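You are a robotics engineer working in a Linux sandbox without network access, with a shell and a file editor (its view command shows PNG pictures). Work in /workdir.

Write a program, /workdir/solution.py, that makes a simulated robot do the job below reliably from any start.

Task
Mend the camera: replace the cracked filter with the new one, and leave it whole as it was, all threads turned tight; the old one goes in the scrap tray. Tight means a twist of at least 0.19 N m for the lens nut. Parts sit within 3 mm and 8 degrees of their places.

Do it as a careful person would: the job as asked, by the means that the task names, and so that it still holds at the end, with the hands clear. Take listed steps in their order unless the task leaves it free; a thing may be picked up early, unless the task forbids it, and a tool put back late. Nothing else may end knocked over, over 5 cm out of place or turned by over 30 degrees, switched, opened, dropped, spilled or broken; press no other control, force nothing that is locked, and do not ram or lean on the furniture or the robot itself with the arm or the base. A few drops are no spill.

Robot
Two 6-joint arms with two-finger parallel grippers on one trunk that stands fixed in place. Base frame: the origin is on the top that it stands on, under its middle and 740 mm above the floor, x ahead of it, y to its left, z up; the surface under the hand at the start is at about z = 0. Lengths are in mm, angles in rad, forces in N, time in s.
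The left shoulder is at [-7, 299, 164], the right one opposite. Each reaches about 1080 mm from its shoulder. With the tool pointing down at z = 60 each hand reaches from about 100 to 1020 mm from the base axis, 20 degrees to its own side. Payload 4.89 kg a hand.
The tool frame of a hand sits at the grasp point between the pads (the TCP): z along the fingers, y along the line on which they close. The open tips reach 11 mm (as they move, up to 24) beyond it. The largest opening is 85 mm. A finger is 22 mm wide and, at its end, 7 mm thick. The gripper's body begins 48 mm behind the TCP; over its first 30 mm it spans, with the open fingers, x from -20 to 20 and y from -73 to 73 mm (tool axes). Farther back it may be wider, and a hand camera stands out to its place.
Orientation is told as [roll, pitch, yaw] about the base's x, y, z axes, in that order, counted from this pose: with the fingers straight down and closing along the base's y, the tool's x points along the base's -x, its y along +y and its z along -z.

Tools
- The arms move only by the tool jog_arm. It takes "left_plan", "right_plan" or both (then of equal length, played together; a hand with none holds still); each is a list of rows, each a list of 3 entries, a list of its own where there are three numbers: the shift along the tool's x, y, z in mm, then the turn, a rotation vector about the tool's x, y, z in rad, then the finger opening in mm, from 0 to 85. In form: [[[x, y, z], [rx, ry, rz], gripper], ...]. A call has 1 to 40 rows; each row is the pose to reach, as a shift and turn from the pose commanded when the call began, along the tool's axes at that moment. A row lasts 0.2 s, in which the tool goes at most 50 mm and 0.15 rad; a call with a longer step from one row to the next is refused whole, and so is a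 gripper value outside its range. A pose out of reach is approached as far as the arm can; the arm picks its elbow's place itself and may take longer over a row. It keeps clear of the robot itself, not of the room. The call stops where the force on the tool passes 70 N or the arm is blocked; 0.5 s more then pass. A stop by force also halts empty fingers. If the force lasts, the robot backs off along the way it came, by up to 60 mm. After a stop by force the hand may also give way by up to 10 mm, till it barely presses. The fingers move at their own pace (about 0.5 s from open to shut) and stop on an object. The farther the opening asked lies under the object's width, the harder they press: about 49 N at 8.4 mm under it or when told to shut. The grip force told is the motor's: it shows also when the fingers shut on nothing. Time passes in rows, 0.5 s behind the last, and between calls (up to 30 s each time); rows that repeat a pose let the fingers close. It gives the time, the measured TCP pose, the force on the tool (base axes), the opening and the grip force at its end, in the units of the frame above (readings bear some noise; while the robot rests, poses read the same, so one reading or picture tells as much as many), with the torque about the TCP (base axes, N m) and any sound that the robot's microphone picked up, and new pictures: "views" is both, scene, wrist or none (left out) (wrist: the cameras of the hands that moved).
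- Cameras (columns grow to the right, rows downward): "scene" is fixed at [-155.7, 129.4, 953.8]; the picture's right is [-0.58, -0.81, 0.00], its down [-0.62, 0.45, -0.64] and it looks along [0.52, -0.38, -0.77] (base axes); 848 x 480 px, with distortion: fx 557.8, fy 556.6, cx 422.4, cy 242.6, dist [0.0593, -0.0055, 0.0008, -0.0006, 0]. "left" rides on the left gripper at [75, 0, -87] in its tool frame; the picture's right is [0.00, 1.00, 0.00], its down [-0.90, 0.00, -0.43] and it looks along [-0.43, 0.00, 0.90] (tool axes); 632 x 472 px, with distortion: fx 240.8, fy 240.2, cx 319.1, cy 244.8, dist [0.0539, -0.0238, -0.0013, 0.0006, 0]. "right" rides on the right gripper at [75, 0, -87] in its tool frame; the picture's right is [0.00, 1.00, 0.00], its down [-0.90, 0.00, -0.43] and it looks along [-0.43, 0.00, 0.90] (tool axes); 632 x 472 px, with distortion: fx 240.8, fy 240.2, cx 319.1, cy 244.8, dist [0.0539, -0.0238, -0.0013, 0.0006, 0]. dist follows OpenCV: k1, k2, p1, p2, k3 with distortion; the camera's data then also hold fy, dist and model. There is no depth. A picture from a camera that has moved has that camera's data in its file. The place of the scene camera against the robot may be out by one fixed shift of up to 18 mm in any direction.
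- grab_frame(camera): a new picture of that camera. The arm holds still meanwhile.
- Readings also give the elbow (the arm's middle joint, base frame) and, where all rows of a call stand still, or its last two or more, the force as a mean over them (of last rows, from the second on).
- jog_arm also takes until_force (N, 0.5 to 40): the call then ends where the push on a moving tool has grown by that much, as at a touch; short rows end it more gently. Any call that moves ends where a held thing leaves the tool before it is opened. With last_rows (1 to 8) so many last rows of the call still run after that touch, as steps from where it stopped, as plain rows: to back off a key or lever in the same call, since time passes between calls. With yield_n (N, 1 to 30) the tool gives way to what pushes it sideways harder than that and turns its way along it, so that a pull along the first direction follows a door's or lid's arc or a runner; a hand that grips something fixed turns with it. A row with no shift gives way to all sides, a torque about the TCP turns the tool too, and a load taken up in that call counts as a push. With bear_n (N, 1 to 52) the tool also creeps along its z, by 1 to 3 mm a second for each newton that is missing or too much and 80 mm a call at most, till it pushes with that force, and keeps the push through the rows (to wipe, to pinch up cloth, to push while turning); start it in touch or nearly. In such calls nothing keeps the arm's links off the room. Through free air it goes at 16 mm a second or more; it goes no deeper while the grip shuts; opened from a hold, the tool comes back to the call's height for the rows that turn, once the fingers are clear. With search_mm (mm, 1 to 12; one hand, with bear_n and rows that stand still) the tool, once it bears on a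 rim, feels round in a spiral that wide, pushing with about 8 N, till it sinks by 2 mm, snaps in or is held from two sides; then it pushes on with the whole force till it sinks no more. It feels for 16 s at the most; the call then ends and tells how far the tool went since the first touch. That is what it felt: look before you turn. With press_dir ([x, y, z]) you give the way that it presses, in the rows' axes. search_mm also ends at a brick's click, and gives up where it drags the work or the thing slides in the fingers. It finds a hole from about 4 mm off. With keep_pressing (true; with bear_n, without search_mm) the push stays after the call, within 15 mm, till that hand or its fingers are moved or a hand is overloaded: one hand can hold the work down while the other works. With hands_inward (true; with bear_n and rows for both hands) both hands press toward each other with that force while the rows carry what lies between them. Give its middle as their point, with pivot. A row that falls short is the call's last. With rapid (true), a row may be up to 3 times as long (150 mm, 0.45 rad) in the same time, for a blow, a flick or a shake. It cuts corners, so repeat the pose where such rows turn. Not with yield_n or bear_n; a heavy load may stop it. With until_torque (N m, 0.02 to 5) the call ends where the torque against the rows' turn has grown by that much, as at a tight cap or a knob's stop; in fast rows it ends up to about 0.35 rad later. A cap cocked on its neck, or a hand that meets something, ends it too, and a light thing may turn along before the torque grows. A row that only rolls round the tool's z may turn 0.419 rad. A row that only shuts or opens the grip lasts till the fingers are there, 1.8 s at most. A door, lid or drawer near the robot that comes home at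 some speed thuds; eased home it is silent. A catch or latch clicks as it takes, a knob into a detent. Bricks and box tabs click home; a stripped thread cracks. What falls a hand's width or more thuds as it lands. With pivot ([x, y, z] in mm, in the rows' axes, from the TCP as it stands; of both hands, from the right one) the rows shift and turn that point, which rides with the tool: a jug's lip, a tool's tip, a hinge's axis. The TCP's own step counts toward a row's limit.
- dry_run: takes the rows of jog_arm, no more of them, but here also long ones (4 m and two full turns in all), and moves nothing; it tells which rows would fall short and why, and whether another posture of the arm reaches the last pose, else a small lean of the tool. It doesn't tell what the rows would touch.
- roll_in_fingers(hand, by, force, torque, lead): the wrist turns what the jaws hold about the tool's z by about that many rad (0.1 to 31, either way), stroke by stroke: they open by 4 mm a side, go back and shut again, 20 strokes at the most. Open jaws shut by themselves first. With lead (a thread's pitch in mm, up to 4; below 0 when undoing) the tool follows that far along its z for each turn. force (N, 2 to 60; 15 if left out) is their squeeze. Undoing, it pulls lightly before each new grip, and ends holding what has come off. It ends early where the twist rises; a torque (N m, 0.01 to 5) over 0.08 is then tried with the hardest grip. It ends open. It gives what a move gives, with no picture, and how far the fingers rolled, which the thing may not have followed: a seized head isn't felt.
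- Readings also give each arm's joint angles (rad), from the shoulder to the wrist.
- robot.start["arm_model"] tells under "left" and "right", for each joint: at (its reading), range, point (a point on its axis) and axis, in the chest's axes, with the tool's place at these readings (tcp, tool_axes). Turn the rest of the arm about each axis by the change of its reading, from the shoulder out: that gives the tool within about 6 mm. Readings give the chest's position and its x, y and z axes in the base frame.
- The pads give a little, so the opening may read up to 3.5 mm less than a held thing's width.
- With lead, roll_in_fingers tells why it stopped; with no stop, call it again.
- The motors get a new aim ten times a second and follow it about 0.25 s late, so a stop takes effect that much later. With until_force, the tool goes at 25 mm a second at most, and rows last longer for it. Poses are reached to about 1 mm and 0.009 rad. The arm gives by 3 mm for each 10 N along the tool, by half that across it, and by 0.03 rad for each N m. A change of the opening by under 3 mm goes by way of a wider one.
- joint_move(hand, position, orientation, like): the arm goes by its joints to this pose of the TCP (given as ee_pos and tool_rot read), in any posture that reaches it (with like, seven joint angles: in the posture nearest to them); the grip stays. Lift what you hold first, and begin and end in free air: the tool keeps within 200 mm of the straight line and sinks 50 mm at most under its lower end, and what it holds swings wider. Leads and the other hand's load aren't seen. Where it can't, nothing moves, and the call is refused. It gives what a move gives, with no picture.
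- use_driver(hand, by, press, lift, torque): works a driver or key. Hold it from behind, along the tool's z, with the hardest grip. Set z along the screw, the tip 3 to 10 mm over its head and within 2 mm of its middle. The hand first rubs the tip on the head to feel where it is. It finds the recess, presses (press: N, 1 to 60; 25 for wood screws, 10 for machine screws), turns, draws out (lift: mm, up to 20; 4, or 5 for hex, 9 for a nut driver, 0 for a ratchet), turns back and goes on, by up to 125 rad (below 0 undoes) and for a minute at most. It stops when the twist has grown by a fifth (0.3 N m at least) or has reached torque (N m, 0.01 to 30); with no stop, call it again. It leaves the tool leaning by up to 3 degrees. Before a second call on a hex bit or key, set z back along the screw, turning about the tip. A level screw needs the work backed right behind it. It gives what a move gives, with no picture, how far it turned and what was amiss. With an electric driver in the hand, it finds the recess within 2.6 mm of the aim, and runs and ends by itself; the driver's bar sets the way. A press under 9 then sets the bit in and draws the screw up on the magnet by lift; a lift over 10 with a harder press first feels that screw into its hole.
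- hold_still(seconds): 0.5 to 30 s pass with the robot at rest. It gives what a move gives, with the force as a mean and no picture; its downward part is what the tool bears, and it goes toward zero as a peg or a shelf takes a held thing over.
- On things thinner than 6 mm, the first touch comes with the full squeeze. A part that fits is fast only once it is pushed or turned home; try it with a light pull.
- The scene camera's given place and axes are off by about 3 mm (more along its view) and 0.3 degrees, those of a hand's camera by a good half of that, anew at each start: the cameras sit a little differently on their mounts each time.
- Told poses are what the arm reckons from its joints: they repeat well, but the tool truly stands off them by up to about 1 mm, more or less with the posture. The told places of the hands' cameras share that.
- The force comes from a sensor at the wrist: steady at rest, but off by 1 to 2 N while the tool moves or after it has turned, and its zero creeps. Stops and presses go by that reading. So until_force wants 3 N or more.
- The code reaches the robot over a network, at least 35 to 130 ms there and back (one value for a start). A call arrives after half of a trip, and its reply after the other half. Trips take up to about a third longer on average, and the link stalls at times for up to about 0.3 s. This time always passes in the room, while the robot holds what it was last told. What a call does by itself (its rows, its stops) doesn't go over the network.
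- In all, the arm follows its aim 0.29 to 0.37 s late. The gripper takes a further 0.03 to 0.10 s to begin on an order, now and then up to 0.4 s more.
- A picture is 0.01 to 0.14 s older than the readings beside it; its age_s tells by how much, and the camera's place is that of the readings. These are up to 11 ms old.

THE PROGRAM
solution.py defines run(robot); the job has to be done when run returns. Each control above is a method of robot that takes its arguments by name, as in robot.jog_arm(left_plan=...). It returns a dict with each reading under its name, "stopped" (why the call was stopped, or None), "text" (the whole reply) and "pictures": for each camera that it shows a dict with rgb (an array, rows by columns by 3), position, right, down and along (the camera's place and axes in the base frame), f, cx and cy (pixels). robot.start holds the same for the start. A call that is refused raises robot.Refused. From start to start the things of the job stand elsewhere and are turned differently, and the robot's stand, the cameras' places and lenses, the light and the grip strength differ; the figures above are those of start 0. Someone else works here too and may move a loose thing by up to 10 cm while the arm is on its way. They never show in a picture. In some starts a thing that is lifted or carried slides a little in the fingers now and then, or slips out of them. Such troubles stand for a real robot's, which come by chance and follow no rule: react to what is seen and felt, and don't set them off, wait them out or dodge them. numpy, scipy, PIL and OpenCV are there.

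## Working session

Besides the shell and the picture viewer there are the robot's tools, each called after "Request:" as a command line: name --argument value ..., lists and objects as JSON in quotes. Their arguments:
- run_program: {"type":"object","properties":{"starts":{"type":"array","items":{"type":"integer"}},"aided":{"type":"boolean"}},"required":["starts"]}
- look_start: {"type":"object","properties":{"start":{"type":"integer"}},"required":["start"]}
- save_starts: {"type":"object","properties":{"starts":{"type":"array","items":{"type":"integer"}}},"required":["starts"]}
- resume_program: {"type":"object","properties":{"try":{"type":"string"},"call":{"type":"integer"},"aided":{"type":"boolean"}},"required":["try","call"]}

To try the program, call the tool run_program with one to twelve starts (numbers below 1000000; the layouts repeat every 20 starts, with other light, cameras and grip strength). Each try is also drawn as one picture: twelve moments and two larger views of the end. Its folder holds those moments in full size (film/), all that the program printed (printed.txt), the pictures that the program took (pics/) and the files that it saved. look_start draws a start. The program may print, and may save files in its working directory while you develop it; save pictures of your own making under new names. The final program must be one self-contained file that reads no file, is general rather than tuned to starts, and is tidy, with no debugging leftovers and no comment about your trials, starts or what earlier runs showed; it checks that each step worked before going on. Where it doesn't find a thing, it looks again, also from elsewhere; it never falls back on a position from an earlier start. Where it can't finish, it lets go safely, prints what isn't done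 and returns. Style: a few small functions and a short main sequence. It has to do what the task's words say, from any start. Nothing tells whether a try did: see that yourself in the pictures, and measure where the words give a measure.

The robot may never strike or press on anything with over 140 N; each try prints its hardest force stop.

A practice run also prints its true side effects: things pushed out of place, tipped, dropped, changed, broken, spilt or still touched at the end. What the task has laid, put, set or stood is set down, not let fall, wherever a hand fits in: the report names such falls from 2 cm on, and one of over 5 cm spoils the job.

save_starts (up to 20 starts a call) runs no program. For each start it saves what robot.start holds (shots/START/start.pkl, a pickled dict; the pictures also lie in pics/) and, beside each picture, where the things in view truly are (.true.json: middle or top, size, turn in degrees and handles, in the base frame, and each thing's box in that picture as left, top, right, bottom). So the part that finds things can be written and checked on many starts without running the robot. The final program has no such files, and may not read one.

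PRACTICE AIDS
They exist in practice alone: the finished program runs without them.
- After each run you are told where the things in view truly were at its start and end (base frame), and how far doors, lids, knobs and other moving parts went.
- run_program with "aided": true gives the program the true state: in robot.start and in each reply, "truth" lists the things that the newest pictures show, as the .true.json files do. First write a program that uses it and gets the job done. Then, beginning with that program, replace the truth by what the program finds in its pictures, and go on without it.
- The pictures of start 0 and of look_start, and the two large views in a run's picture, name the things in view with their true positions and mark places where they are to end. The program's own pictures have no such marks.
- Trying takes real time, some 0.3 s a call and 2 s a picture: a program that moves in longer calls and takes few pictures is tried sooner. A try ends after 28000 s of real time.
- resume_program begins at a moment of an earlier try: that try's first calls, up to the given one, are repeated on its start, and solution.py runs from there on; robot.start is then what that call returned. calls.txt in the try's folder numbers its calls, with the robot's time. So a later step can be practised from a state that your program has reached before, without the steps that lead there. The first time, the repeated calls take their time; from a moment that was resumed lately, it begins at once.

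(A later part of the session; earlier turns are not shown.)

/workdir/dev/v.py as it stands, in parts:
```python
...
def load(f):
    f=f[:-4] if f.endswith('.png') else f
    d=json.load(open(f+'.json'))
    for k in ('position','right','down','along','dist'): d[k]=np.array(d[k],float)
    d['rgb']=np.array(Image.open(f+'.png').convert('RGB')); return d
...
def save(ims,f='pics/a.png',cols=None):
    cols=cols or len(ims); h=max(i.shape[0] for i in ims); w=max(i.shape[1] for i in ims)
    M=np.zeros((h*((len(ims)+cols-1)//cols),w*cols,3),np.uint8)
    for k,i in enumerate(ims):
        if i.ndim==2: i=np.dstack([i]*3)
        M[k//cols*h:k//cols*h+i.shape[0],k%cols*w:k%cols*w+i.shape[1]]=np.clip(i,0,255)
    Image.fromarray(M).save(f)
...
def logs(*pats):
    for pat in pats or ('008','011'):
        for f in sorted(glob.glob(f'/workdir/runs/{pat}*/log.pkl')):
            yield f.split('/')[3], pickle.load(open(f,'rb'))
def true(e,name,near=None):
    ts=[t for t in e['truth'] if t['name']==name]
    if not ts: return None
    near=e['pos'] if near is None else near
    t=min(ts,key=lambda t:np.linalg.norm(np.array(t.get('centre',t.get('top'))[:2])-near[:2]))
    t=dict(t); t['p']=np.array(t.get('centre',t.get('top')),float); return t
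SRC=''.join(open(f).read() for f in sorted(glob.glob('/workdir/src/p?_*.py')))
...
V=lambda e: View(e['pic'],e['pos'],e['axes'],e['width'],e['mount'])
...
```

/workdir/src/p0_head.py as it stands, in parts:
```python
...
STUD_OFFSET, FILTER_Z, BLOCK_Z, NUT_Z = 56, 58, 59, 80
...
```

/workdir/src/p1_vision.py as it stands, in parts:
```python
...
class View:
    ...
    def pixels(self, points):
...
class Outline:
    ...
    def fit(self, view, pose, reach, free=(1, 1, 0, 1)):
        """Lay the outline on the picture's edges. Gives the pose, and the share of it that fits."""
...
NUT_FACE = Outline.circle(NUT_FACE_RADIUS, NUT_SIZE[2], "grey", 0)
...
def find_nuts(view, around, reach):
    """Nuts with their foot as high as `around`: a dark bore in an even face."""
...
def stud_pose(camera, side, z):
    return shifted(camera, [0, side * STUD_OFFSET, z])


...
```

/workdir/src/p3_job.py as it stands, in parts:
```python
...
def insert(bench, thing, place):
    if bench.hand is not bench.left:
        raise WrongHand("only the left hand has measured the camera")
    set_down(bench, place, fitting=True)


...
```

```bash
cd /workdir && cat src/p3_job.py; cat dev/trace.py dev/v.py dev/ed.py dev/tr.sh
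```

```text
# ---------------------------------------------------------------- looking for things

def sighted(bench, view, thing, reach):
    """Look for a thing round its last known place in one view, and note where it is."""
    found = []
    for level in (0, FILTER_Z, NUT_Z):
        for rough in thing.kind.find(view, at_height(thing.pose, level), reach):
            ground = 0 if thing.kind is TRAY else bench.ground(rough, thing)
            if abs(ground - level) < 10 and bench.in_sight(view, raised(rough, thing.kind.sizes[0][2] + 10), thing):
                found += thing.kind.find(view, at_height(rough, ground), 5)[:1]
    if thing.kind is FILTER:
        found = [pose for pose in found if is_cracked(view, pose) == thing.cracked]
    if found:
        thing.pose = min(found, key=lambda pose: apart(pose, thing.pose))
    return bool(found)


def lookouts(bench, thing):
    """Places to look from: over the thing's last known place first, then all over the table."""
    x, y = thing.pose[:2]
    lattice = product(np.arange(bench.camera[0] + 150, -50, -130), range(-450, 451, 150), [250], [0])
    first = bench.ground(thing.pose, thing) + thing.kind.sizes[0][1] + 110
    return [(x, y, first, 0), (x, y, 300, 0)] + sorted(lattice, key=lambda place: apart(place, thing.pose))


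def locate(bench, thing):
    for lookout in lookouts(bench, thing):
        pose = bench.roomiest(bench.turned(lookout))
        if pose is not None:
            bench.travel(pose)
            if sighted(bench, bench.hand.look(), thing, 220 + apart(pose, thing.pose)):
                return
    raise Trouble("it is nowhere to be seen")


def survey(bench):
    """Look over the table from high up until the camera shows at one place in several views."""
    views, fixed = [], bench.fixed
    for lanes in ((120, -90), (15, -200), (230, 60)):
        for y, sense in zip(lanes, (-1, 1)):
            for x in (180, 240, 300, 360)[::sense]:
                bench.hand.go((x, y, HIGH_Z, 0))
                views.append(bench.hand.look())
        bench.fixed = fixed + find_leaflets(views)
        seen = [pose for view in views for pose in find_cameras(view, [*view.eye[:2], 0], 300)
                if bench.in_sight(view, raised(pose, BODY_SIZE[2]))]
        alike = max(([other for other in seen if apart(other, pose) < 20] for pose in seen), key=len, default=[])
        if len(alike) >= 3:
            return views, np.median(alike, axis=0)
    raise Trouble("the camera is nowhere to be seen")


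def measure_camera(bench, rough):
    hand = bench.hand
    for lift in (0, 20, 45):
        views = []
        for yaw, z in ((np.pi / 2, 175), (np.pi / 4, 150), (0, 150), (-np.pi / 4, 150), (-np.pi / 2, 175)):
            bench.travel(rough + [0, 0, z + lift, yaw])
            views.append(hand.look())
        try:
            bench.camera, hand.mount = calibrate(views, rough, hand.mount)
            return
        except Trouble as trouble:
            print(f"Looking again: {trouble}.")
    raise Trouble("the camera cannot be measured")


def take_stock(bench):
    """Clear the right arm away, then find the camera with its parts, the new filter and the tray."""
    for hand in (bench.right, bench.left):
        hand.go(at_height(hand.pose, HIGH_Z))
        hand.go(WAY_ASIDE[hand.side][0])
    for corner in WAY_ASIDE["right"][1:]:
        bench.right.go(corner)
    views, rough = survey(bench)
    measure_camera(bench, rough)
    camera = bench.camera
    bench.bare_table = find_bare_table(views, camera)
    bench.fixed += [Box.standing(camera, FOOT_SIZE), Box.standing(camera, BODY_SIZE)]
    bench.fixed += [Box.standing(stud_pose(camera, side, 0), STUD_SIZE) for side in (1, -1)]
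    for name, kind, seat in (("left nut", NUT, stud_pose(camera, 1, NUT_Z)),
                             ("right nut", NUT, stud_pose(camera, -1, NUT_Z)),
                             ("lens block", BLOCK, raised(camera, BLOCK_Z)),
                             ("cracked filter", FILTER, raised(camera, FILTER_Z))):
        bench.things[name] = Thing(kind, seat, seat, cracked=kind is FILTER)
    for name, kind, seat in (("scrap tray", TRAY, None), ("new filter", FILTER, raised(camera, FILTER_Z))):
        thing = Thing(kind, camera, seat)
        if not any(sighted(bench, view, thing, 450) for view in reversed(views)):
            locate(bench, thing)
        bench.things[name] = thing


# ---------------------------------------------------------------- the steps of the job

def grip_pose(bench, thing):
    """A pose in which the hand can take a thing, or None; the lens block is best taken square."""
    poses = bench.turned(raised(thing.pose, thing.kind.grip_z))
    if thing.kind is not BLOCK:
        return bench.roomiest(poses, but=thing)
    poses.sort(key=lambda pose: round(abs(wrap(pose[3] - thing.pose[3], np.pi)), 2))
    return bench.roomiest(poses, but=thing, plenty=4)


def unscrew(bench, nut, stud):
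    hand, grip = bench.hand, raised(stud, NUT.grip_z) - [0, 0, 0, np.pi / 2]
    bench.travel(raised(grip, 45))
    hand.creep(grip, within=0.6)
    for _ in range(6):
        if hand.roll(-1, 30, UNDOING_TWIST) and hand.reads("gripper_width") < NUT.width + 2:
            nut.pose = raised(hand.pose, -NUT.grip_z)
            return hand.hold(nut)
        hand.go(at_height(grip, hand.pose[2]), within=0.6)
    raise Trouble("it does not come off its thread")


def pick(bench, thing):
    hand = bench.hand
    grip = grip_pose(bench, thing)
    if grip is None:
        raise WrongHand("this hand cannot get at it")
    bench.travel(raised(grip, 45))
    if not sighted(bench, hand.look(), thing, 10):
        raise Trouble("it is no longer where it was seen")
    grip[:2] = thing.pose[:2]
    hand.go(raised(grip, 42))
    hand.creep(grip, within=0.6)
    hand.hold(thing)
    pose, share = thing.kind.outline.fit(hand.look(), thing.pose, 3)
    if share < 0.45:
        hand.release()
        raise Trouble("it does not lie true between the fingers")
    hand.note_hang(pose)


def take(bench, thing):
    """Find a thing, unscrew it if it is on a stud, and lift it clear."""
    hand = bench.hand
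    hand.opening = thing.kind.width + APPROACH_GAP
    locate(bench, thing)
    studs = [stud_pose(bench.camera, side, NUT_Z) for side in (1, -1)]
    stud = min(studs, key=lambda pose: apart(pose, thing.pose))
    if thing.kind is NUT and apart(stud, thing.pose) < 6:
        unscrew(bench, thing, stud)
    else:
        pick(bench, thing)
    hand.go(raised(hand.pose, 24), step=5.0, until_force=15)


def set_down(bench, place, fitting=False):
    """Carry the load to a place and lower it until it rests there; feel for the way into a fit."""
    hand = bench.hand
    bench.travel(raised(hand.pose_for(place), 34))
    if not hand.note_slide() and fitting:
        raise Trouble("it has shifted in the fingers")
    hand.go(raised(hand.pose_for(place), 26), within=0.5)
    hand.head_for(raised(hand.pose_for(place), -6), step=3.0, until_force=5)
    if hand.load.pose[2] > place[2] + 1.8:
        hand.note_slide()
    if hand.load.pose[2] > place[2] + 1.8 and fitting:
        hand.stay(rows=4, bear_n=8, search_mm=4)
    if abs(hand.load.pose[2] - place[2]) > (2.5 if fitting else 6):
        hand.go(raised(hand.pose, 26))
        raise Trouble("it does not come to rest at the right height")
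    hand.release()


def confirm(bench, thing, place, within):
    """Lift the hand, and see that the thing stays at its place."""
    hand = bench.hand
    hand.go(raised(hand.pose, 48))
    pose, share = thing.kind.outline.fit(hand.look(), at_height(thing.pose, place[2]), 3)
    if share < 0.5 or apart(pose, place) > within:
        raise Trouble("it does not sit in its place")
    thing.pose = pose


def put_aside(bench, thing):
    spot = bench.free_spot()
    set_down(bench, spot)
    confirm(bench, thing, spot, 10)


def put_in_tray(bench, thing):
    hand, tray = bench.hand, bench.things["scrap tray"]
    locate(bench, tray)
    above = bench.roomiest(bench.turned([*tray.pose[:2], TRAY_WALL + thing.kind.grip_z + 15, 0]), but=tray)
    if above is None:
        raise WrongHand("this hand cannot get at the tray")
    set_down(bench, at_height(above, TRAY_WALL))
    confirm(bench, thing, at_height(above, TRAY_WALL), 10)
    locate(bench, tray)
    if np.any(np.abs((thing.pose - tray.pose)[:3] @ turn(tray.pose[3])) > np.divide(TRAY_SIZE, 2) - [15, 15, 0]):
        raise Trouble("it is not in the tray")


def insert(bench, thing, place):
    if bench.hand is not bench.left:
        raise WrongHand("only the left hand has measured the camera")
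    set_down(bench, place, fitting=True)


def put_in_place(bench, thing):
    insert(bench, thing, thing.seat)
    confirm(bench, thing, thing.seat, 2.2)


def bears_twist(hand):
    """Twist a nut on in small steps. Tells whether the wrist felt the proof twist."""
    slack, twists = hand.reads("torque")[2], [0, 0]
    hand.set_fingers(0)
    while len(twists) < 26 and np.mean(twists[-3:]) < PROOF_TWIST:
        hand.jog([[[0, 0, 0], [0, 0, 0.025], 0]])
        twists.append(hand.reads("torque")[2] - slack)
    hand.set_fingers(NUT.width + RELEASE_GAP)
    return np.mean(twists[-3:]) >= PROOF_TWIST


def screw_tight(bench, nut):
    hand, grip = bench.hand, raised(nut.seat, NUT.grip_z)
    insert(bench, nut, raised(nut.seat, THREAD_LENGTH))
    hand.go(raised(grip, THREAD_LENGTH), within=0.6)
    for _ in range(5):
        if hand.roll(1, 15, TIGHTENING_TWIST):
            break
        hand.go(at_height(grip, max(hand.pose[2], grip[2])), within=0.6)
    hand.go(grip, within=0.6)
    tight = bears_twist(hand)
    hand.go(raised(grip, 20))
    nut.pose, share = NUT_FACE.fit(hand.look(), raised(nut.seat, 1), 3, free=(0, 0, 1, 0))
    if not tight or share < 0.4 or abs(nut.pose[2] - nut.seat[2]) > 2:
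        raise Trouble("it is not screwed home")


def let_go(bench):
    """Leave the hand empty and clear, with whatever it held set down."""
    hand = bench.hand
    try:
        if hand.load:
            put_aside(bench, hand.load)
    except Trouble:
        if hand.load:
            hand.head_for(at_height(hand.pose, hand.load.kind.grip_z), step=4.0, until_force=5)
            hand.release()
    hand.head_for(at_height(hand.pose, max(hand.pose[2], 170)))


def carry_out(bench, name, step):
    """Take a thing and do a step with it; after a mishap, begin again from where it then lies."""
    hand = bench.left
    for _ in range(8):
        try:
            if bench.hand is not hand:
                bench.change_hands()
            take(bench, bench.things[name])
            return step(bench, bench.things[name])
        except Trouble as trouble:
            print(f"The {name}: {trouble}.")
            let_go(bench)
            if isinstance(trouble, WrongHand):
                hand = bench.right if hand is bench.left else bench.left
    raise Trouble(f"too many tries with the {name}")


def run(robot):
    bench = Bench(robot)
    steps = [("left nut", put_aside), ("right nut", put_aside), ("lens block", put_aside),
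             ("cracked filter", put_in_tray), ("new filter", put_in_place), ("lens block", put_in_place),
             ("left nut", screw_tight), ("right nut", screw_tight)]
    try:
        take_stock(bench)
        while steps:
            carry_out(bench, *steps[0])
            steps.pop(0)
        print("The camera is mended.")
    except (Trouble, robot.Refused) as trouble:
        print(f"Giving up: {trouble}. Not done:",
              "; ".join(f"{name}, {step.__name__.replace('_', ' ')}" for name, step in steps))
    let_go(bench)


# ================= development tracing (not part of the final program)
import sys, pickle, traceback, inspect
LOG=[]; TR=open('trace.txt','w'); _run=run
def tr(*a): print(*a,file=TR,flush=True)
class Spy:
    def __init__(s,robot): s._r=robot; s.start=robot.start; s.Refused=robot.Refused; s.n=0
    def __getattr__(s,name):
        f=getattr(s._r,name)
        def call(**kw):
            r=f(**kw); s.n+=1
            chain='>'.join(x.function for x in inspect.stack(0)[1:][::-1] if x.function not in ('run','carry_out','jog','head_for','call','<module>') and x.frame.f_globals is globals())
            if name=='dry_run':
                if 'every row' not in r['text']: tr(s.n,chain,'DRY',r['text'][:90].replace('\n',' '))
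                return r
            k=kw.get('hand') or ('left' if 'left_plan' in kw else 'right')
            tr(s.n,chain,k[0],r['time_s'],r[k+'_ee_pos'],r[k+'_tool_rot'][1:],'F',r[k+'_contact_force'],'T',r[k+'_torque'][2],'w',r[k+'_gripper_width'],r[k+'_finger_force'],r.get('fingers rolled',''),r.get('sound',''),(r['stopped'] or '')[:70], f'PIC{len(LOG)}' if kw.get('views') else '')
            return r
        return call
_look=Hand.look
def look(s):
    v=_look(s); LOG.append(dict(tag=inspect.stack(0)[1].function,side=s.side,pic=v.lens,pos=v.tcp,axes=v.tool_axes,width=v.opening,mount=s.mount,yaw=s.pose[3],truth=s.reply.get('truth'),hang=s.hang,
        things={k:t.pose for k,t in BENCH.things.items()},load=[k for k,t in BENCH.things.items() if t is s.load],n=s.robot.n)); return v
Hand.look=look
_nh=Hand.note_hang
def note_hang(s,p): _nh(s,p); tr('   hang',np.round(s.hang,3))
Hand.note_hang=note_hang
_fit=Outline.fit
def fit(s,*a,**k):
    r=_fit(s,*a,**k); c=sys._getframe(1).f_code.co_name
    if c in ('confirm','screw_tight','pick'): tr('   fit',c,np.round(r[0],2),round(r[1],2))
    return r
Outline.fit=fit
_bi=Bench.__init__
def bench_init(s,robot):
    global BENCH; BENCH=s; _bi(s,robot)
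Bench.__init__=bench_init
_co=carry_out; STATES=[]
def carry_out(bench,name,step):
    tr('STEP',name,step.__name__,'after call',bench.hand.robot.n)
    STATES.append(dict(n=bench.hand.robot.n,time=bench.hand.reply['time_s'],camera=bench.camera,mount=bench.left.mount,bare=bench.bare_table,fixed=[(b.centre,b.axes,b.half) for b in bench.fixed],things={k:(t.pose,t.seat) for k,t in bench.things.items()}))
    if len(STATES)==1: tr('   camera',np.round(bench.camera,3),'mount',np.round(bench.left.mount,3))
    return _co(bench,name,step)
def run(robot):
    np.set_printoptions(suppress=True,linewidth=200)
    try: _run(Spy(robot))
    except Exception: traceback.print_exc(file=TR); print(traceback.format_exc()[-400:])
    finally: TR.flush(); pickle.dump(LOG,open('log.pkl','wb')); pickle.dump(STATES,open('states.pkl','wb'))
import json, numpy as np, cv2
from PIL import Image
def load(f):
    f=f[:-4] if f.endswith('.png') else f
    d=json.load(open(f+'.json'))
    for k in ('position','right','down','along','dist'): d[k]=np.array(d[k],float)
    d['rgb']=np.array(Image.open(f+'.png').convert('RGB')); return d
def project(p,P):
    q=np.asarray(P,float)-p['position']; z=np.maximum(q@p['along'],1e-3)
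    x,y=q@p['right']/z,q@p['down']/z
    k1,k2,p1,p2,k3=p['dist']; r=np.minimum(x*x+y*y,3)
    g=1+r*(k1+r*(k2+r*k3))
    return np.stack([p['f']*(x*g+2*p1*x*y+p2*(r+2*x*x))+p['cx'],p['fy']*(y*g+p1*(r+2*y*y)+2*p2*x*y)+p['cy']],-1)
def plane(p,o,a,b,ra,rb,res,grid=10):
    A,B=np.meshgrid(np.arange(*ra,res),np.arange(*rb,res))
    P=np.array(o,float)+A[...,None]*np.array(a,float)+B[...,None]*np.array(b,float)
    uv=project(p,P).astype(np.float32)
    im=cv2.remap(p['rgb'],uv[...,0],uv[...,1],cv2.INTER_CUBIC)
    if grid:
        for u in range(int(np.ceil(ra[0]/grid))*grid,ra[1],grid):
            for v in range(int(np.ceil(rb[0]/grid))*grid,rb[1],grid):
                c=(255,0,0) if (u==0 or v==0) else (0,255,0) if (u%50==0 or v%50==0) else (255,255,0)
                cv2.circle(im,(int(round((u-ra[0])/res)),int(round((v-rb[0])/res))),1,c,-1)
    return im
def save(ims,f='pics/a.png',cols=None):
    cols=cols or len(ims); h=max(i.shape[0] for i in ims); w=max(i.shape[1] for i in ims)
    M=np.zeros((h*((len(ims)+cols-1)//cols),w*cols,3),np.uint8)
    for k,i in enumerate(ims):
        if i.ndim==2: i=np.dstack([i]*3)
        M[k//cols*h:k//cols*h+i.shape[0],k%cols*w:k%cols*w+i.shape[1]]=np.clip(i,0,255)
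    Image.fromarray(M).save(f)
import pickle,glob
def logs(*pats):
    for pat in pats or ('008','011'):
        for f in sorted(glob.glob(f'/workdir/runs/{pat}*/log.pkl')):
            yield f.split('/')[3], pickle.load(open(f,'rb'))
def true(e,name,near=None):
    ts=[t for t in e['truth'] if t['name']==name]
    if not ts: return None
    near=e['pos'] if near is None else near
    t=min(ts,key=lambda t:np.linalg.norm(np.array(t.get('centre',t.get('top'))[:2])-near[:2]))
    t=dict(t); t['p']=np.array(t.get('centre',t.get('top')),float); return t
SRC=''.join(open(f).read() for f in sorted(glob.glob('/workdir/src/p?_*.py')))
np.set_printoptions(precision=2,suppress=True,linewidth=220,sign=' ')
def anytrue(L,name): return next(x for x in (true(e,name) for e in L if e['truth']) if x)
SRC+='''
V=lambda e: View(e['pic'],e['pos'],e['axes'],e['width'],e['mount'])
def draw(im,v,boxes,k=1,col=(255,255,0)):
    for b in boxes:
        S=2*np.indices((2,2,2)).reshape(3,-1).T-1
        for s in S:
            for t in S:
                if np.abs(s-t).sum()==2:
                    P=b.centre+(np.linspace(s,t,60)*b.half)@b.axes.T; q=(P-v.eye)@v.axes; P=P[(q[:,2]>10)&(np.hypot(q[:,0],q[:,1])<1.7*q[:,2])]
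                    if len(P)>1: cv2.polylines(im,[((v.pixels(P)+.5)*k).astype(np.int32)],False,col,1)
    return im
'''
def sub(f,*pairs):
    f='/workdir/src/'+{0:'p0_head',1:'p1_vision',2:'p2_hand',3:'p3_job'}[f]+'.py' if isinstance(f,int) else f
    s=open(f).read()
    for a,b in zip(pairs[::2],pairs[1::2]):
        assert s.count(a)==1,(s.count(a),a)
        s=s.replace(a,b)
    open(f,'w').write(s)
#!/bin/bash
# tr.sh run from-pattern skip count : compact trace
awk "/$2/,0" /workdir/runs/$1/trace.txt | tail -n +$3 | head -$4 | sed -E 's/>look>look>stay/>LOOK/; s/travel>go/tr/; s/F \[([-0-9.]+), ([-0-9.]+), /F[/; s/ T [-0-9.]+//; s/stopped in row/row/; s/\(left hand\)//; s/, /,/g' | cut -c1-150
```

```bash
cd /workdir && cat dev/t5.py; cat dev/moves.py; ls runs | tail -30; nproc
```

```text
import sys; sys.path.insert(0,'dev')
from v import *
exec(SRC)
F=[]
for n,L in logs('012','013'):
    S=pickle.load(open(f'runs/{n}/states.pkl','rb'))[0]; t=anytrue(L,'leaflet'); a=np.radians(t['yaw']+90)
    fixed=[Box(*b) for b in S['fixed']]; lf=fixed[4]; d=(lf.centre-27*lf.axes[:,0]-t['p'])@turn(a)
    print(n[9:],d[[0,2]].round(),'ends',round(d[1]-lf.half[1]),round(d[1]+lf.half[1]),round(np.degrees(np.arctan2(-lf.axes[0,1],lf.axes[1,1])-a)),S['camera'][:2]-anytrue(L,'lens block')['p'][:2],round(np.degrees(S['camera'][3]),2))
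    for i,e in enumerate(L):
        if e['tag'] not in('locate','pick') or e['load']: continue
        v=V(e)
        for z in (0,58,80):
            for p in find_nuts(v,[*e['pos'][:2],z,0],220):
                if lf.entry(v.eye,raised(p,15)[:3])<1: continue
                t=true(e,'lens nut',p); ok=t is not None and apart(t['p'],p)<6 and abs(t['p'][2]-7.5-z)<5
                g=v.sample(v.grey,level_grid(p,z+15,11,1.)); R=np.linalg.norm(level_grid((0,0),0,11,1),axis=-1)
                face=g[(R>5.5)&(R<10.5)]; f=NUT_FACE.fit(v,p,1.2)
                gr=HIGH_Z*(1-min(b.entry(at_height(p,HIGH_Z)[:3],at_height(p,0)[:3]) for b in fixed[:7]))
                plaus=(abs(gr-z)<10 or (z==80 and abs(gr-58)<1)) and all(b.entry(v.eye,raised(p,25)[:3])>.97 for b in fixed)
                if plaus: F.append([ok,z,v.pixel_size(p),g[R<2.6].mean()/face.mean(),face.std()/face.mean(),face.mean(),f[1],apart(f[0],p),int(n[9:]),i,t['tilt'] if ok else 0,apart(v.eye,p)/(v.eye[2]-z-15)])
F=np.array(F); np.save('dev/F.npy',F)
for name,m in (('true table',(F[:,0]==1)&(F[:,1]==0)&(F[:,10]<10)),('true upside',(F[:,0]==1)&(F[:,10]>10)),('true seated',(F[:,0]==1)&(F[:,1]>0)),('false table',(F[:,0]==0)&(F[:,1]==0)),('false up',(F[:,0]==0)&(F[:,1]>0))):
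    print(name,m.sum(),'px,bore,std,face,share,off'); print(np.percentile(F[m][:,2:8],[0,5,50,95,100],axis=0))
# lists true moves of loose things and slides, from aided logs
import sys,re; sys.path.insert(0,'dev')
from v import *
for n,L in logs(*sys.argv[1:]):
    out=[];seen=set()
    for i,e in enumerate(L):
        for t in e['truth'] or []:
            if t['name'] not in ('new filter','cracked filter','lens block','lens nut','scrap tray') or 'centre' not in t: continue
            mine=[p for k,p in e['things'].items() if k==t['name'] or (t['name']=='lens nut' and 'nut' in k)]
            if not mine: continue
            d=min(np.hypot(*(p[:2]-t['centre'][:2])) for p in mine); key=(t['name'],round(d/5))
            if (d>9 or t.get('tilt',0)>2) and key not in seen: seen.add(key); out.append(f"pic{i} {e['tag']} {t['name']} d={d:.0f} tilt={t.get('tilt')};")
    z=[float(re.findall(r'-?[\d.]+',l)[2]) for l in open(f'runs/{n}/trace.txt') if l.startswith('   hang')]
    print(n,*out,'slides',[round(b-a,1) for a,b in zip(z,z[1:]) if -18<b-a<-3.2], 'searches',sum('set_down>stay' in l for l in open(f'runs/{n}/trace.txt')))
009_start15
010_start15
011_start11
011_start12
011_start13
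011_start14
011_start16
011_start17
011_start22
011_start4
011_start6
011_start7
011_start8
011_start9
012_start13
012_start18
012_start19
012_start3
013_start13
013_start20
013_start21
013_start24
013_start25
013_start26
013_start27
013_start28
013_start29
013_start30
013_start31
013_start42
2
```

```bash
cd /workdir && cat runs/013_start29/printed.txt; dev/tr.sh 013_start29 "STEP" 1 45
```

```text
The left nut: it slipped out of the fingers.
The left nut: it does not come to rest at the right height.
The left nut: it does not come to rest at the right height.
The left nut: it does not come to rest at the right height.
The left nut: it does not come to rest at the right height.
The left nut: it does not come to rest at the right height.
The left nut: it does not come to rest at the right height.
The left nut: it does not come to rest at the right height.
The left nut: it does not come to rest at the right height.
Giving up: too many tries with the left nut. Not done: left nut, screw tight; right nut, screw tight
STEP left nut put_aside after call 36
   camera [280.763 -15.669   0.038   0.007] mount [ 77.082   0.959 -86.527  -0.354  -0.35    1.541]
38 take>locate>tr l 57.0 [277.5,-17.9,216.3] [0.002,-1.574] F[1.4] w 39.9 0.0    
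39 take>locate>tr l 60.2 [280.6,40.4,215.7] [0.005,0.0] F[-0.2] w 39.9 0.1    
40 take>locate>LOOK l 61.1 [280.6,40.3,215.7] [0.005,-0.002] F[0.0] w 39.9 0.0    PIC13
41 take>unscrew>tr l 64.6 [280.1,40.0,215.3] [0.002,-1.562] F[1.0] w 39.9 0.1    
42 take>unscrew>tr l 65.8 [279.9,40.6,151.5] [0.002,-1.56] F[2.0] w 39.9 0.1    
43 take>unscrew>creep>go l 68.7 [280.4,40.6,106.1] [-0.002,-1.569] F[-0.7] w 39.9 0.0    
44 take>unscrew>roll l 136.0 [280.5,40.7,109.2] [0.007,1.927] F[-4.0] w 38.3 0.0 -16.057   
45 take>unscrew>go l 141.9 [280.6,40.3,109.1] [-0.003,-1.564] F[-0.5] w 40.3 0.0    
46 take>unscrew>roll l 209.3 [281.2,40.2,111.5] [-0.003,1.925] F[-3.5] w 38.0 0.1 -16.057   
47 take>unscrew>go l 215.2 [280.7,40.2,111.1] [-0.002,-1.565] F[-0.8] w 40.3 0.0    
48 take>unscrew>roll l 238.6 [280.9,40.6,116.7] [-0.002,1.925] F[-4.1] w 25.1 39.6 -6.632  it has come off its thread and is still held 
49 take>unscrew>hold>set_fingers>stay l 239.4 [280.9,40.6,116.7] [-0.002,1.925] F[-4.4] w 25.1 39.8    
   hang [  0.   0. -26.   0.]
50 take>go l 241.3 [280.6,40.4,141.1] [-0.002,1.925] F[-0.2] w 25.1 39.4    
51 put_aside>set_down>tr l 246.4 [388.8,104.3,141.2] [-0.005,0.0] F[1.3] w 18.2 0.1   row 15 : the held thing left the tool; the comma 
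52 let_go l 247.5 [388.8,104.0,169.7] [0.004,0.0] F[1.5] w 18.2 0.1    
54 take>locate>tr l 248.7 [388.5,104.8,136.2] [-0.003,0.0] F[1.9] w 39.9 0.1    
55 take>locate>LOOK l 249.6 [388.6,104.8,136.3] [-0.003,0.0] F[1.8] w 39.9 0.1    PIC14
57 take>pick>tr l 252.5 [468.4,112.5,136.5] [0.002,-1.044] F[2.3] w 39.9 0.1    
58 take>pick>tr l 253.7 [469.4,113.3,70.9] [-0.007,-1.052] F[3.8] w 39.9 0.1    
59 take>pick>LOOK l 254.6 [469.4,113.3,71.0] [-0.007,-1.052] F[3.7] w 39.9 0.0    PIC15
60 take>pick>go l 255.7 [468.5,112.9,68.1] [0.002,-1.044] F[2.6] w 39.9 0.1    
61 take>pick>creep>go l 258.4 [469.6,113.6,26.1] [0.001,-1.044] F[0.8] w 39.9 0.1    
62 take>pick>creep>go l 259.4 [468.8,113.3,26.3] [0.002,-1.052] F[-0.4] w 39.9 0.0    
63 take>pick>hold>set_fingers>stay l 261.1 [468.8,113.3,26.3] [0.002,-1.052] F[-0.3] w 25.1 38.8    
   hang [  0.055   0.091 -26.3     0.   ]
64 take>pick>LOOK l 261.9 [468.8,113.3,26.3] [0.002,-1.052] F[-0.6] w 25.1 38.7    PIC16
   fit pick [468.83 113.24   0.    -1.05] 0.75
   hang [  0.067  -0.    -26.3     0.   ]
65 take>go l 263.9 [468.6,113.2,49.3] [0.002,-1.052] F[-1.0] w 25.1 39.2    
66 put_aside>set_down>tr l 265.7 [468.3,113.5,60.6] [0.002,-1.052] F[-0.8] w 25.1 38.8    
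67 put_aside>set_down>tr l 268.2 [436.5,140.4,59.9] [-0.002,-0.004] F[-1.5] w 25.1 39.1    
68 put_aside>set_down>note_slide>LOOK l 269.0 [436.4,140.3,59.9] [-0.002,-0.004] F[-1.5] w 25.1 38.6    PIC17
   hang [  0.067  -0.    -26.786   0.   ]
69 put_aside>set_down>go l 270.2 [436.6,140.2,53.2] [-0.003,0.006] F[-1.0] w 25.1 39.1    
70 put_aside>set_down>go l 271.2 [436.6,140.3,53.0] [0.003,-0.003] F[-0.8] w 25.1 38.8    
71 put_aside>set_down l 274.0 [437.0,140.4,26.1] [-0.004,-0.003] F[0.1] w 24.8 38.9   row 11 : the force on the tool changed by as muc 
72 put_aside>set_down>release>set_fingers>stay l 275.1 [436.9,140.4,26.1] [-0.003,0.005] F[-0.3] w 36.0 0.2    
73 put_aside>confirm>go l 276.3 [437.2,140.7,74.8] [0.004,0.005] F[-0.7] w 36.0 0.1    
74 put_aside>confirm>LOOK l 277.2 [437.2,140.7,74.6] [0.004,0.005] F[-1.0] w 36.0 0.0    PIC18
   fit confirm [436.8  139.92   0.    -0.  ] 1.0
STEP right nut put_aside after call 74
76 take>locate>tr l 279.1 [436.5,140.6,215.8] [-0.003,0.005] F[-0.2] w 39.9 0.1    
```

```bash
cd /workdir && cat > /tmp/a.py <<'E'
import numpy as np
np.set_printoptions(precision=2,suppress=True,linewidth=200)
F=np.load('dev/F.npy')
cats=(('true table',(F[:,0]==1)&(F[:,1]==0)&(F[:,10]<10)),('true upside',(F[:,0]==1)&(F[:,10]>10)),('true seated',(F[:,0]==1)&(F[:,1]>0)),('false table',(F[:,0]==0)&(F[:,1]==0)),('false up',(F[:,0]==0)&(F[:,1]>0)))
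for rule in ('(F[:,3]<.66)&(F[:,6]>.55)','(F[:,6]>.55)','(F[:,6]>.5)','(F[:,6]>.45)&(F[:,3]<.66)','(F[:,6]>.45)&(F[:,3]<.66)&(F[:,4]<.15)','(F[:,3]<.66)&(F[:,4]<.12)','(F[:,6]-F[:,3]>-0.02)'):
    k=eval(rule); print(rule,[(n,int((k&m).sum()),int(m.sum())) for n,m in cats])
print(F[(F[:,0]==0)&(F[:,6]>.4)&(F[:,3]<.7)])
print(F[(F[:,0]==1)&((F[:,6]<.55)|(F[:,3]>.66))])
E
python3 /tmp/a.py
```

```text
(F[:,3]<.66)&(F[:,6]>.55) [('true table', 214, 224), ('true upside', 14, 14), ('true seated', 46, 46), ('false table', 9, 395), ('false up', 2, 53)]
(F[:,6]>.55) [('true table', 216, 224), ('true upside', 14, 14), ('true seated', 46, 46), ('false table', 13, 395), ('false up', 3, 53)]
(F[:,6]>.5) [('true table', 217, 224), ('true upside', 14, 14), ('true seated', 46, 46), ('false table', 31, 395), ('false up', 5, 53)]
(F[:,6]>.45)&(F[:,3]<.66) [('true table', 218, 224), ('true upside', 14, 14), ('true seated', 46, 46), ('false table', 12, 395), ('false up', 4, 53)]
(F[:,6]>.45)&(F[:,3]<.66)&(F[:,4]<.15) [('true table', 217, 224), ('true upside', 14, 14), ('true seated', 46, 46), ('false table', 11, 395), ('false up', 1, 53)]
(F[:,3]<.66)&(F[:,4]<.12) [('true table', 219, 224), ('true upside', 14, 14), ('true seated', 46, 46), ('false table', 50, 395), ('false up', 10, 53)]
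(F[:,6]-F[:,3]>-0.02) [('true table', 216, 224), ('true upside', 14, 14), ('true seated', 46, 46), ('false table', 10, 395), ('false up', 3, 53)]
[[ 0.   58.    1.19  0.45  0.02  0.73  0.43  1.3  13.   13.    0.    0.65]
 [ 0.    0.    1.11  0.69  0.09  0.86  0.42  1.21 13.   20.    0.    0.53]
 [ 0.    0.    1.11  0.69  0.09  0.86  0.42  1.36 13.   30.    0.    0.53]
 [ 0.    0.    1.52  0.63  0.02  0.32  0.41  2.06 18.   24.    0.    0.83]
 [ 0.   58.    0.99  0.57  0.37  0.5   0.54  2.22 18.   24.    0.    0.27]
 [ 0.   80.    0.9   0.58  0.35  0.5   0.48  1.42 18.   24.    0.    0.27]
 [ 0.    0.    1.16  0.62  0.02  0.34  0.44  2.07 18.   25.    0.    0.86]
 [ 0.   58.    1.18  0.44  0.01  0.74  0.4   1.36 19.   13.    0.    0.67]
 [ 0.   58.    1.18  0.41  0.02  0.73  0.4   1.13  3.   13.    0.    0.66]
 [ 0.    0.    1.34  0.63  0.17  0.74  0.49  2.09  3.   24.    0.    0.55]
 [ 0.    0.    0.97  0.68  0.08  0.96  0.44  0.83  3.   25.    0.    0.44]
 [ 0.    0.    1.37  0.69  0.08  0.93  0.4   1.23 13.   13.    0.    0.49]
 [ 0.    0.    1.34  0.5   0.03  0.47  0.44  1.3  13.   27.    0.    0.56]
 [ 0.    0.    1.1   0.41  0.05  0.53  0.41  2.09 13.   28.    0.    0.76]
 [ 0.    0.    0.97  0.7   0.08  0.99  0.41  1.04 13.   28.    0.    0.43]
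 [ 0.   58.    1.2   0.51  0.01  0.73  0.42  1.19 20.   13.    0.    0.65]
 [ 0.    0.    1.02  0.63  0.25  0.93  0.4   2.02 21.   32.    0.    0.36]
 [ 0.    0.    1.25  0.56  0.03  0.32  0.45  0.52 21.   34.    0.    0.88]
 [ 0.    0.    1.25  0.58  0.03  0.31  0.42  0.1  21.   38.    0.    0.88]
 [ 0.    0.    1.39  0.69  0.08  0.93  0.41  0.84 24.   13.    0.    0.48]
 [ 0.   58.    1.43  0.65  0.54  0.48  0.58  2.34 24.   19.    0.    0.25]
 [ 0.    0.    1.9   0.65  0.11  0.33  0.48  1.13 24.   30.    0.    1.03]
 [ 0.   58.    1.19  0.49  0.01  0.73  0.42  1.02 25.   13.    0.    0.65]
 [ 0.   80.    1.06  0.6   0.46  0.44  0.44  2.09 25.   13.    0.    0.59]
 [ 0.    0.    1.16  0.66  0.02  0.32  0.44  2.11 28.   31.    0.    0.72]
 [ 0.   58.    1.2   0.46  0.01  0.72  0.42  1.08 29.   13.    0.    0.67]
 [ 0.   80.    0.98  0.55  0.01  0.73  0.9   0.04 29.   19.    0.    0.38]
 [ 0.    0.    1.7   0.52  0.04  1.05  0.67  0.23 29.   22.    0.    0.3 ]
 [ 0.    0.    1.11  0.47  0.04  0.8   0.93  0.24 29.   23.    0.    0.5 ]
 [ 0.    0.    1.29  0.48  0.04  0.87  0.91  0.43 29.   28.    0.    0.42]
 [ 0.    0.    1.02  0.46  0.04  0.76  0.92  0.23 29.   29.    0.    0.55]
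 [ 0.    0.    1.61  0.49  0.02  0.75  0.87  0.19 29.   34.    0.    0.68]
 [ 0.    0.    1.73  0.54  0.02  0.62  0.7   0.72 29.   40.    0.    0.77]
 [ 0.    0.    0.98  0.53  0.06  0.76  0.48  1.32 29.   45.    0.    0.37]
 [ 0.    0.    0.73  0.47  0.08  0.71  0.79  1.65 29.   46.    0.    0.55]
 [ 0.    0.    0.98  0.51  0.06  0.77  0.67  1.41 29.   69.    0.    0.37]
 [ 0.    0.    0.73  0.45  0.09  0.74  0.86  1.66 29.   70.    0.    0.54]
 [ 0.   58.    0.98  0.58  0.36  0.5   0.43  2.04 30.   24.    0.    0.28]
 [ 0.    0.    0.99  0.6   0.03  0.38  0.42  1.18 30.   25.    0.    0.46]
 [ 0.   58.    0.45  0.49  0.39  0.56  0.44  0.3  30.   32.    0.    0.4 ]]
[[ 1.    0.    1.78  0.52  0.01  0.74  0.49  0.89 19.   19.    0.    0.48]
 [ 1.    0.    1.88  0.67  0.01  0.72  0.43  0.97 20.   19.    0.    0.57]
 [ 1.    0.    1.85  0.68  0.03  0.68  0.8   1.25 20.   36.    0.    0.91]
 [ 1.    0.    1.3   0.52  0.09  0.71  0.33  0.68 21.   20.    0.    0.89]
 [ 1.    0.    1.23  0.52  0.17  0.7   0.46  1.56 21.   25.    0.    1.  ]
 [ 1.    0.    1.56  0.51  0.01  0.74  0.52  1.86 24.   30.    0.    0.6 ]
 [ 1.    0.    1.84  0.57  0.02  0.69  0.45  0.95 26.   19.    0.    0.53]
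 [ 1.    0.    1.87  0.7   0.02  0.73  0.49  1.27 30.   19.    0.    0.59]
 [ 1.    0.    1.87  0.73  0.02  0.77  0.75  1.57 30.   19.    0.    0.58]
 [ 1.    0.    1.1   0.51  0.01  0.73  0.46  0.31 30.   31.    0.    0.62]]
```

```bash
cd /workdir && cat > /tmp/a.py <<'E'
import sys; sys.path.insert(0,'dev')
from v import *
exec(SRC)
for n,L in logs('012','013'):
    S=pickle.load(open(f'runs/{n}/states.pkl','rb'))[0]; out=[]
    for e in L[8:13]:
        v=V(e)
        for side in (1,-1):
            f=find_nuts(v,stud_pose(S['camera'],side,NUT_Z),10)
            out.append(NUT_FACE.fit(v,f[0],1.2)[1] if f else -1)
    near=[]
    for e in L[13:]:
        if e['tag']=='pick':
            v=V(e); f=find_nuts(v,[*e['pos'][:2],0,0],10)
            if f and e['pos'][2]>50: near.append(NUT_FACE.fit(v,f[0],1.2)[1])
    print(n,np.array(out),np.array(near))
E
python3 /tmp/a.py
```

```text
012_start13 [ 0.85  1.    0.57  0.62  0.7   0.62  0.62  0.8   0.8   0.87] []
012_start18 [ 0.9   1.    0.95  0.82  0.83  0.8   0.73  0.83  0.82  1.  ] [ 0.83  0.72]
012_start19 [ 0.8   1.    0.58  0.65  0.58  0.77  0.57  0.85  0.82  0.85] [ 0.87  0.65]
012_start3 [ 0.78  1.    0.75  0.65  0.7   0.67  0.55  0.67  0.85  0.9 ] [ 0.82  0.8 ]
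013_start13 [ 0.77  0.98  0.53  0.62  0.63  0.65  0.6   0.75  0.85  0.75] [ 0.93  0.74]
013_start20 [ 0.97  1.    0.95  0.93  0.68  0.97  0.93  0.99  0.92  0.97] [ 0.95  0.87]
013_start21 [ 0.8   0.98  0.74  0.65  0.65  0.7   0.67  0.77  0.83  0.88] []
013_start24 [ 1.    1.    1.    0.95  0.75  0.95  0.85  0.97  0.93  1.  ] [ 0.82  0.61]
013_start25 [ 0.98  1.    0.97  0.93  0.95  0.95  0.9   1.    0.88  1.  ] []
013_start26 [ 1.    1.    1.    0.93  0.93  0.95  0.85  0.98  0.97  1.  ] [ 0.97  0.79]
013_start27 [ 1.    1.    0.87  0.88  0.8   0.95  0.73  0.97  0.93  1.  ] [ 1.    0.95]
013_start28 [ 0.93  1.    0.92  0.9   0.88  0.97  0.85  0.93  0.85  0.97] [ 0.32  0.33  0.64  0.71  0.92]
013_start29 [ 0.95  1.    0.92  0.72  0.75  0.88  0.73  0.9   0.98  1.  ] [ 0.93  0.79  0.82  0.78  0.8   0.86  0.83  0.8   0.88]
013_start30 [ 0.93  1.    0.82  0.72  0.7   0.82  0.68  0.78  0.82  0.93] [ 0.7   0.59]
013_start31 [ 0.93  1.    0.97  0.92  0.93  0.93  0.85  0.95  0.92  0.98] [ 0.75  0.74]
013_start42 [ 0.97  1.    0.98  0.93  0.85  0.98  0.9   0.93 -1.    0.97] [ 1.   0.8]
```

```bash
cd /workdir && cat > /tmp/a.py <<'E'
import sys; sys.path.insert(0,'dev')
from v import *
exec(SRC)
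L=pickle.load(open('runs/013_start29/log.pkl','rb'))
for t in L[14]['truth']: print(t)
for t in L[3]['truth']: print(t)
ims=[]
for i in (14,15,16,18):
    e=L[i]; v=V(e); p=v.pixels(true(e,'lens nut')['p']).astype(int)
    ims.append(cv2.resize(np.asarray(e['pic']['rgb'])[p[1]-50:p[1]+50,p[0]-50:p[0]+50],None,fx=3.5,fy=3.5,interpolation=cv2.INTER_CUBIC))
L=pickle.load(open('runs/013_start30/log.pkl','rb'))
k=[i for i,e in enumerate(L) if e['tag']=='pick'][-2:]
for i in [k[0]-1]+k+[15]:
    e=L[i]; v=V(e); p=v.pixels(true(e,'lens nut')['p']).astype(int)
    ims.append(cv2.resize(np.asarray(e['pic']['rgb'])[p[1]-50:p[1]+50,p[0]-50:p[0]+50],None,fx=3.5,fy=3.5,interpolation=cv2.INTER_CUBIC))
save(ims,cols=4)
E
python3 /tmp/a.py; grep -l "left the tool" runs/*/trace.txt runs/*/calls.txt runs/*/printed.txt 2>/dev/null
```

```text
{'name': 'new filter', 'centre': [395.0, -190.0, 7.0], 'size': [34.0, 34.0, 14.0], 'yaw': -89.0, 'tilt': 0, 'foot_top_z': [0.0, 14.0]}
{'name': 'lens block', 'centre': [280.0, -15.0, 89.0], 'size': [138.0, 52.0, 59.0], 'yaw': -90.0, 'tilt': 0, 'foot_top_z': [59.0, 118.0]}
{'name': 'lens nut', 'centre': [468.0, 114.0, 8.0], 'size': [26.0, 26.0, 15.0], 'yaw': -41.0, 'tilt': 180, 'foot_top_z': [0.0, 15.0]}
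{'name': 'lens nut', 'centre': [280.0, -71.0, 88.0], 'size': [26.0, 26.0, 15.0], 'yaw': -90.0, 'tilt': 0, 'foot_top_z': [80.0, 95.0]}
{'name': 'scrap tray', 'top': [280.0, -335.0, 4.0], 'size': [104.0, 84.0], 'yaw': -90.0}
{'name': 'leaflet', 'centre': [563.0, -108.0, 133.0], 'size': [420.0, 193.0, 265.0], 'yaw': -94.0, 'tilt': 0, 'foot_top_z': [0.0, 265.0]}
{'name': 'parts bin', 'centre': [570.0, 485.0, 63.0], 'size': [150.0, 235.0, 125.0], 'yaw': -90.0, 'tilt': 0, 'foot_top_z': [0.0, 125.0], 'handles': [[456.0, 485.0, 65.0]]}
{'name': 'new filter', 'centre': [395.0, -190.0, 7.0], 'size': [34.0, 34.0, 14.0], 'yaw': -89.0, 'tilt': 0, 'foot_top_z': [0.0, 14.0]}
{'name': 'lens block', 'centre': [280.0, -15.0, 89.0], 'size': [138.0, 52.0, 59.0], 'yaw': -90.0, 'tilt': 0, 'foot_top_z': [59.0, 118.0]}
{'name': 'lens nut', 'centre': [280.0, 41.0, 88.0], 'size': [26.0, 26.0, 15.0], 'yaw': -90.0, 'tilt': 0, 'foot_top_z': [80.0, 95.0]}
{'name': 'lens nut', 'centre': [280.0, -71.0, 88.0], 'size': [26.0, 26.0, 15.0], 'yaw': -90.0, 'tilt': 0, 'foot_top_z': [80.0, 95.0]}
{'name': 'scrap tray', 'top': [280.0, -335.0, 4.0], 'size': [104.0, 84.0], 'yaw': -90.0}
runs/013_start13/trace.txt
runs/013_start29/trace.txtTraceback (most recent call last):
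  File "/tmp/a.py", line 9, in <module>
    e=L[i]; v=V(e); p=v.pixels(true(e,'lens nut')['p']).astype(int)
                               ~~~~~~~~~~~~~~~~~~^^^^^
TypeError: 'NoneType' object is not subscriptable
```

View /workdir/pics/a.png

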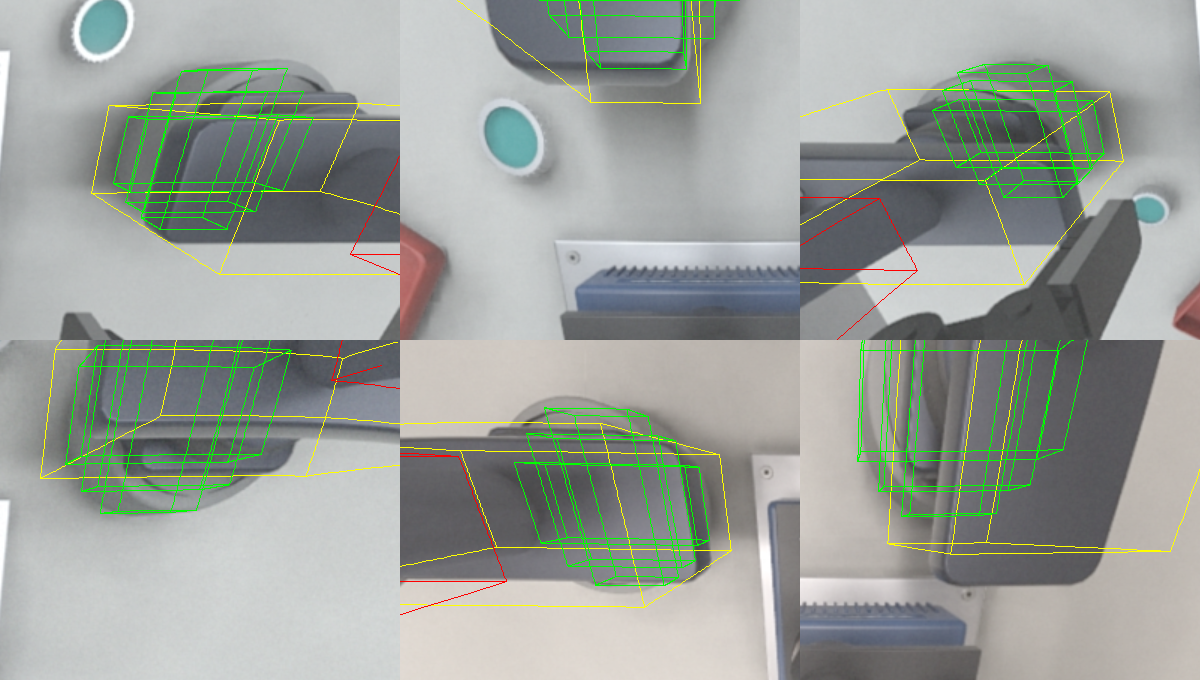

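```bash
cd /workdir && cat > /tmp/e.py <<'E'
import sys; sys.path.insert(0,'dev'); from ed import sub
sub(0,"TRUNK = [((-15, 0), (170, 100, 135)), ((-40, 0), (110, 40, 900))]",
"TRUNK = [((0, 0), (84, 84, 80)), ((0, 0), (50, 104, 32)), ((-15, 0), (170, 56, 116)), ((-50, 0), (110, 40, 900))]")
sub(1,"    return [pose for pose, share in fits if share > 0.7]\n\n\ndef find_filters","    return [pose for pose, share in fits if share > 0.7 and NUT_FACE.fit(view, pose, 1.2)[1] > 0.48]\n\n\ndef find_filters",
"grid, 0.1, 9)]","grid, 0.2, 9)]")
E
python3 /tmp/e.py; python3 dev/t5.py | tail -30 | grep px
cat > /tmp/a.py <<'E'
import sys; sys.path.insert(0,'dev')
from v import *
exec(SRC)
ims=[]
def crop(e,name):
    v=V(e); p=v.pixels(e['things'][name][:3]+[0,0,8]).astype(int)
    im=np.pad(np.asarray(e['pic']['rgb']),((50,50),(50,50),(0,0)))
    ims.append(cv2.resize(im[p[1]:p[1]+100,p[0]:p[0]+100],None,fx=3.5,fy=3.5,interpolation=cv2.INTER_CUBIC))
L=pickle.load(open('runs/013_start29/log.pkl','rb'))
for i in (15,16,18): crop(L[i],'left nut')
L=pickle.load(open('runs/013_start30/log.pkl','rb'))
k=[i for i,e in enumerate(L) if e['tag']=='pick'][-2:]
for i in k: crop(L[i],'right nut')
crop(L[15],'left nut')
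save(ims,cols=3)
E
python3 /tmp/a.py
```

```text
true table 218 px,bore,std,face,share,off
true upside 14 px,bore,std,face,share,off
true seated 46 px,bore,std,face,share,off
false table 24 px,bore,std,face,share,off
false up 1 px,bore,std,face,share,off
```

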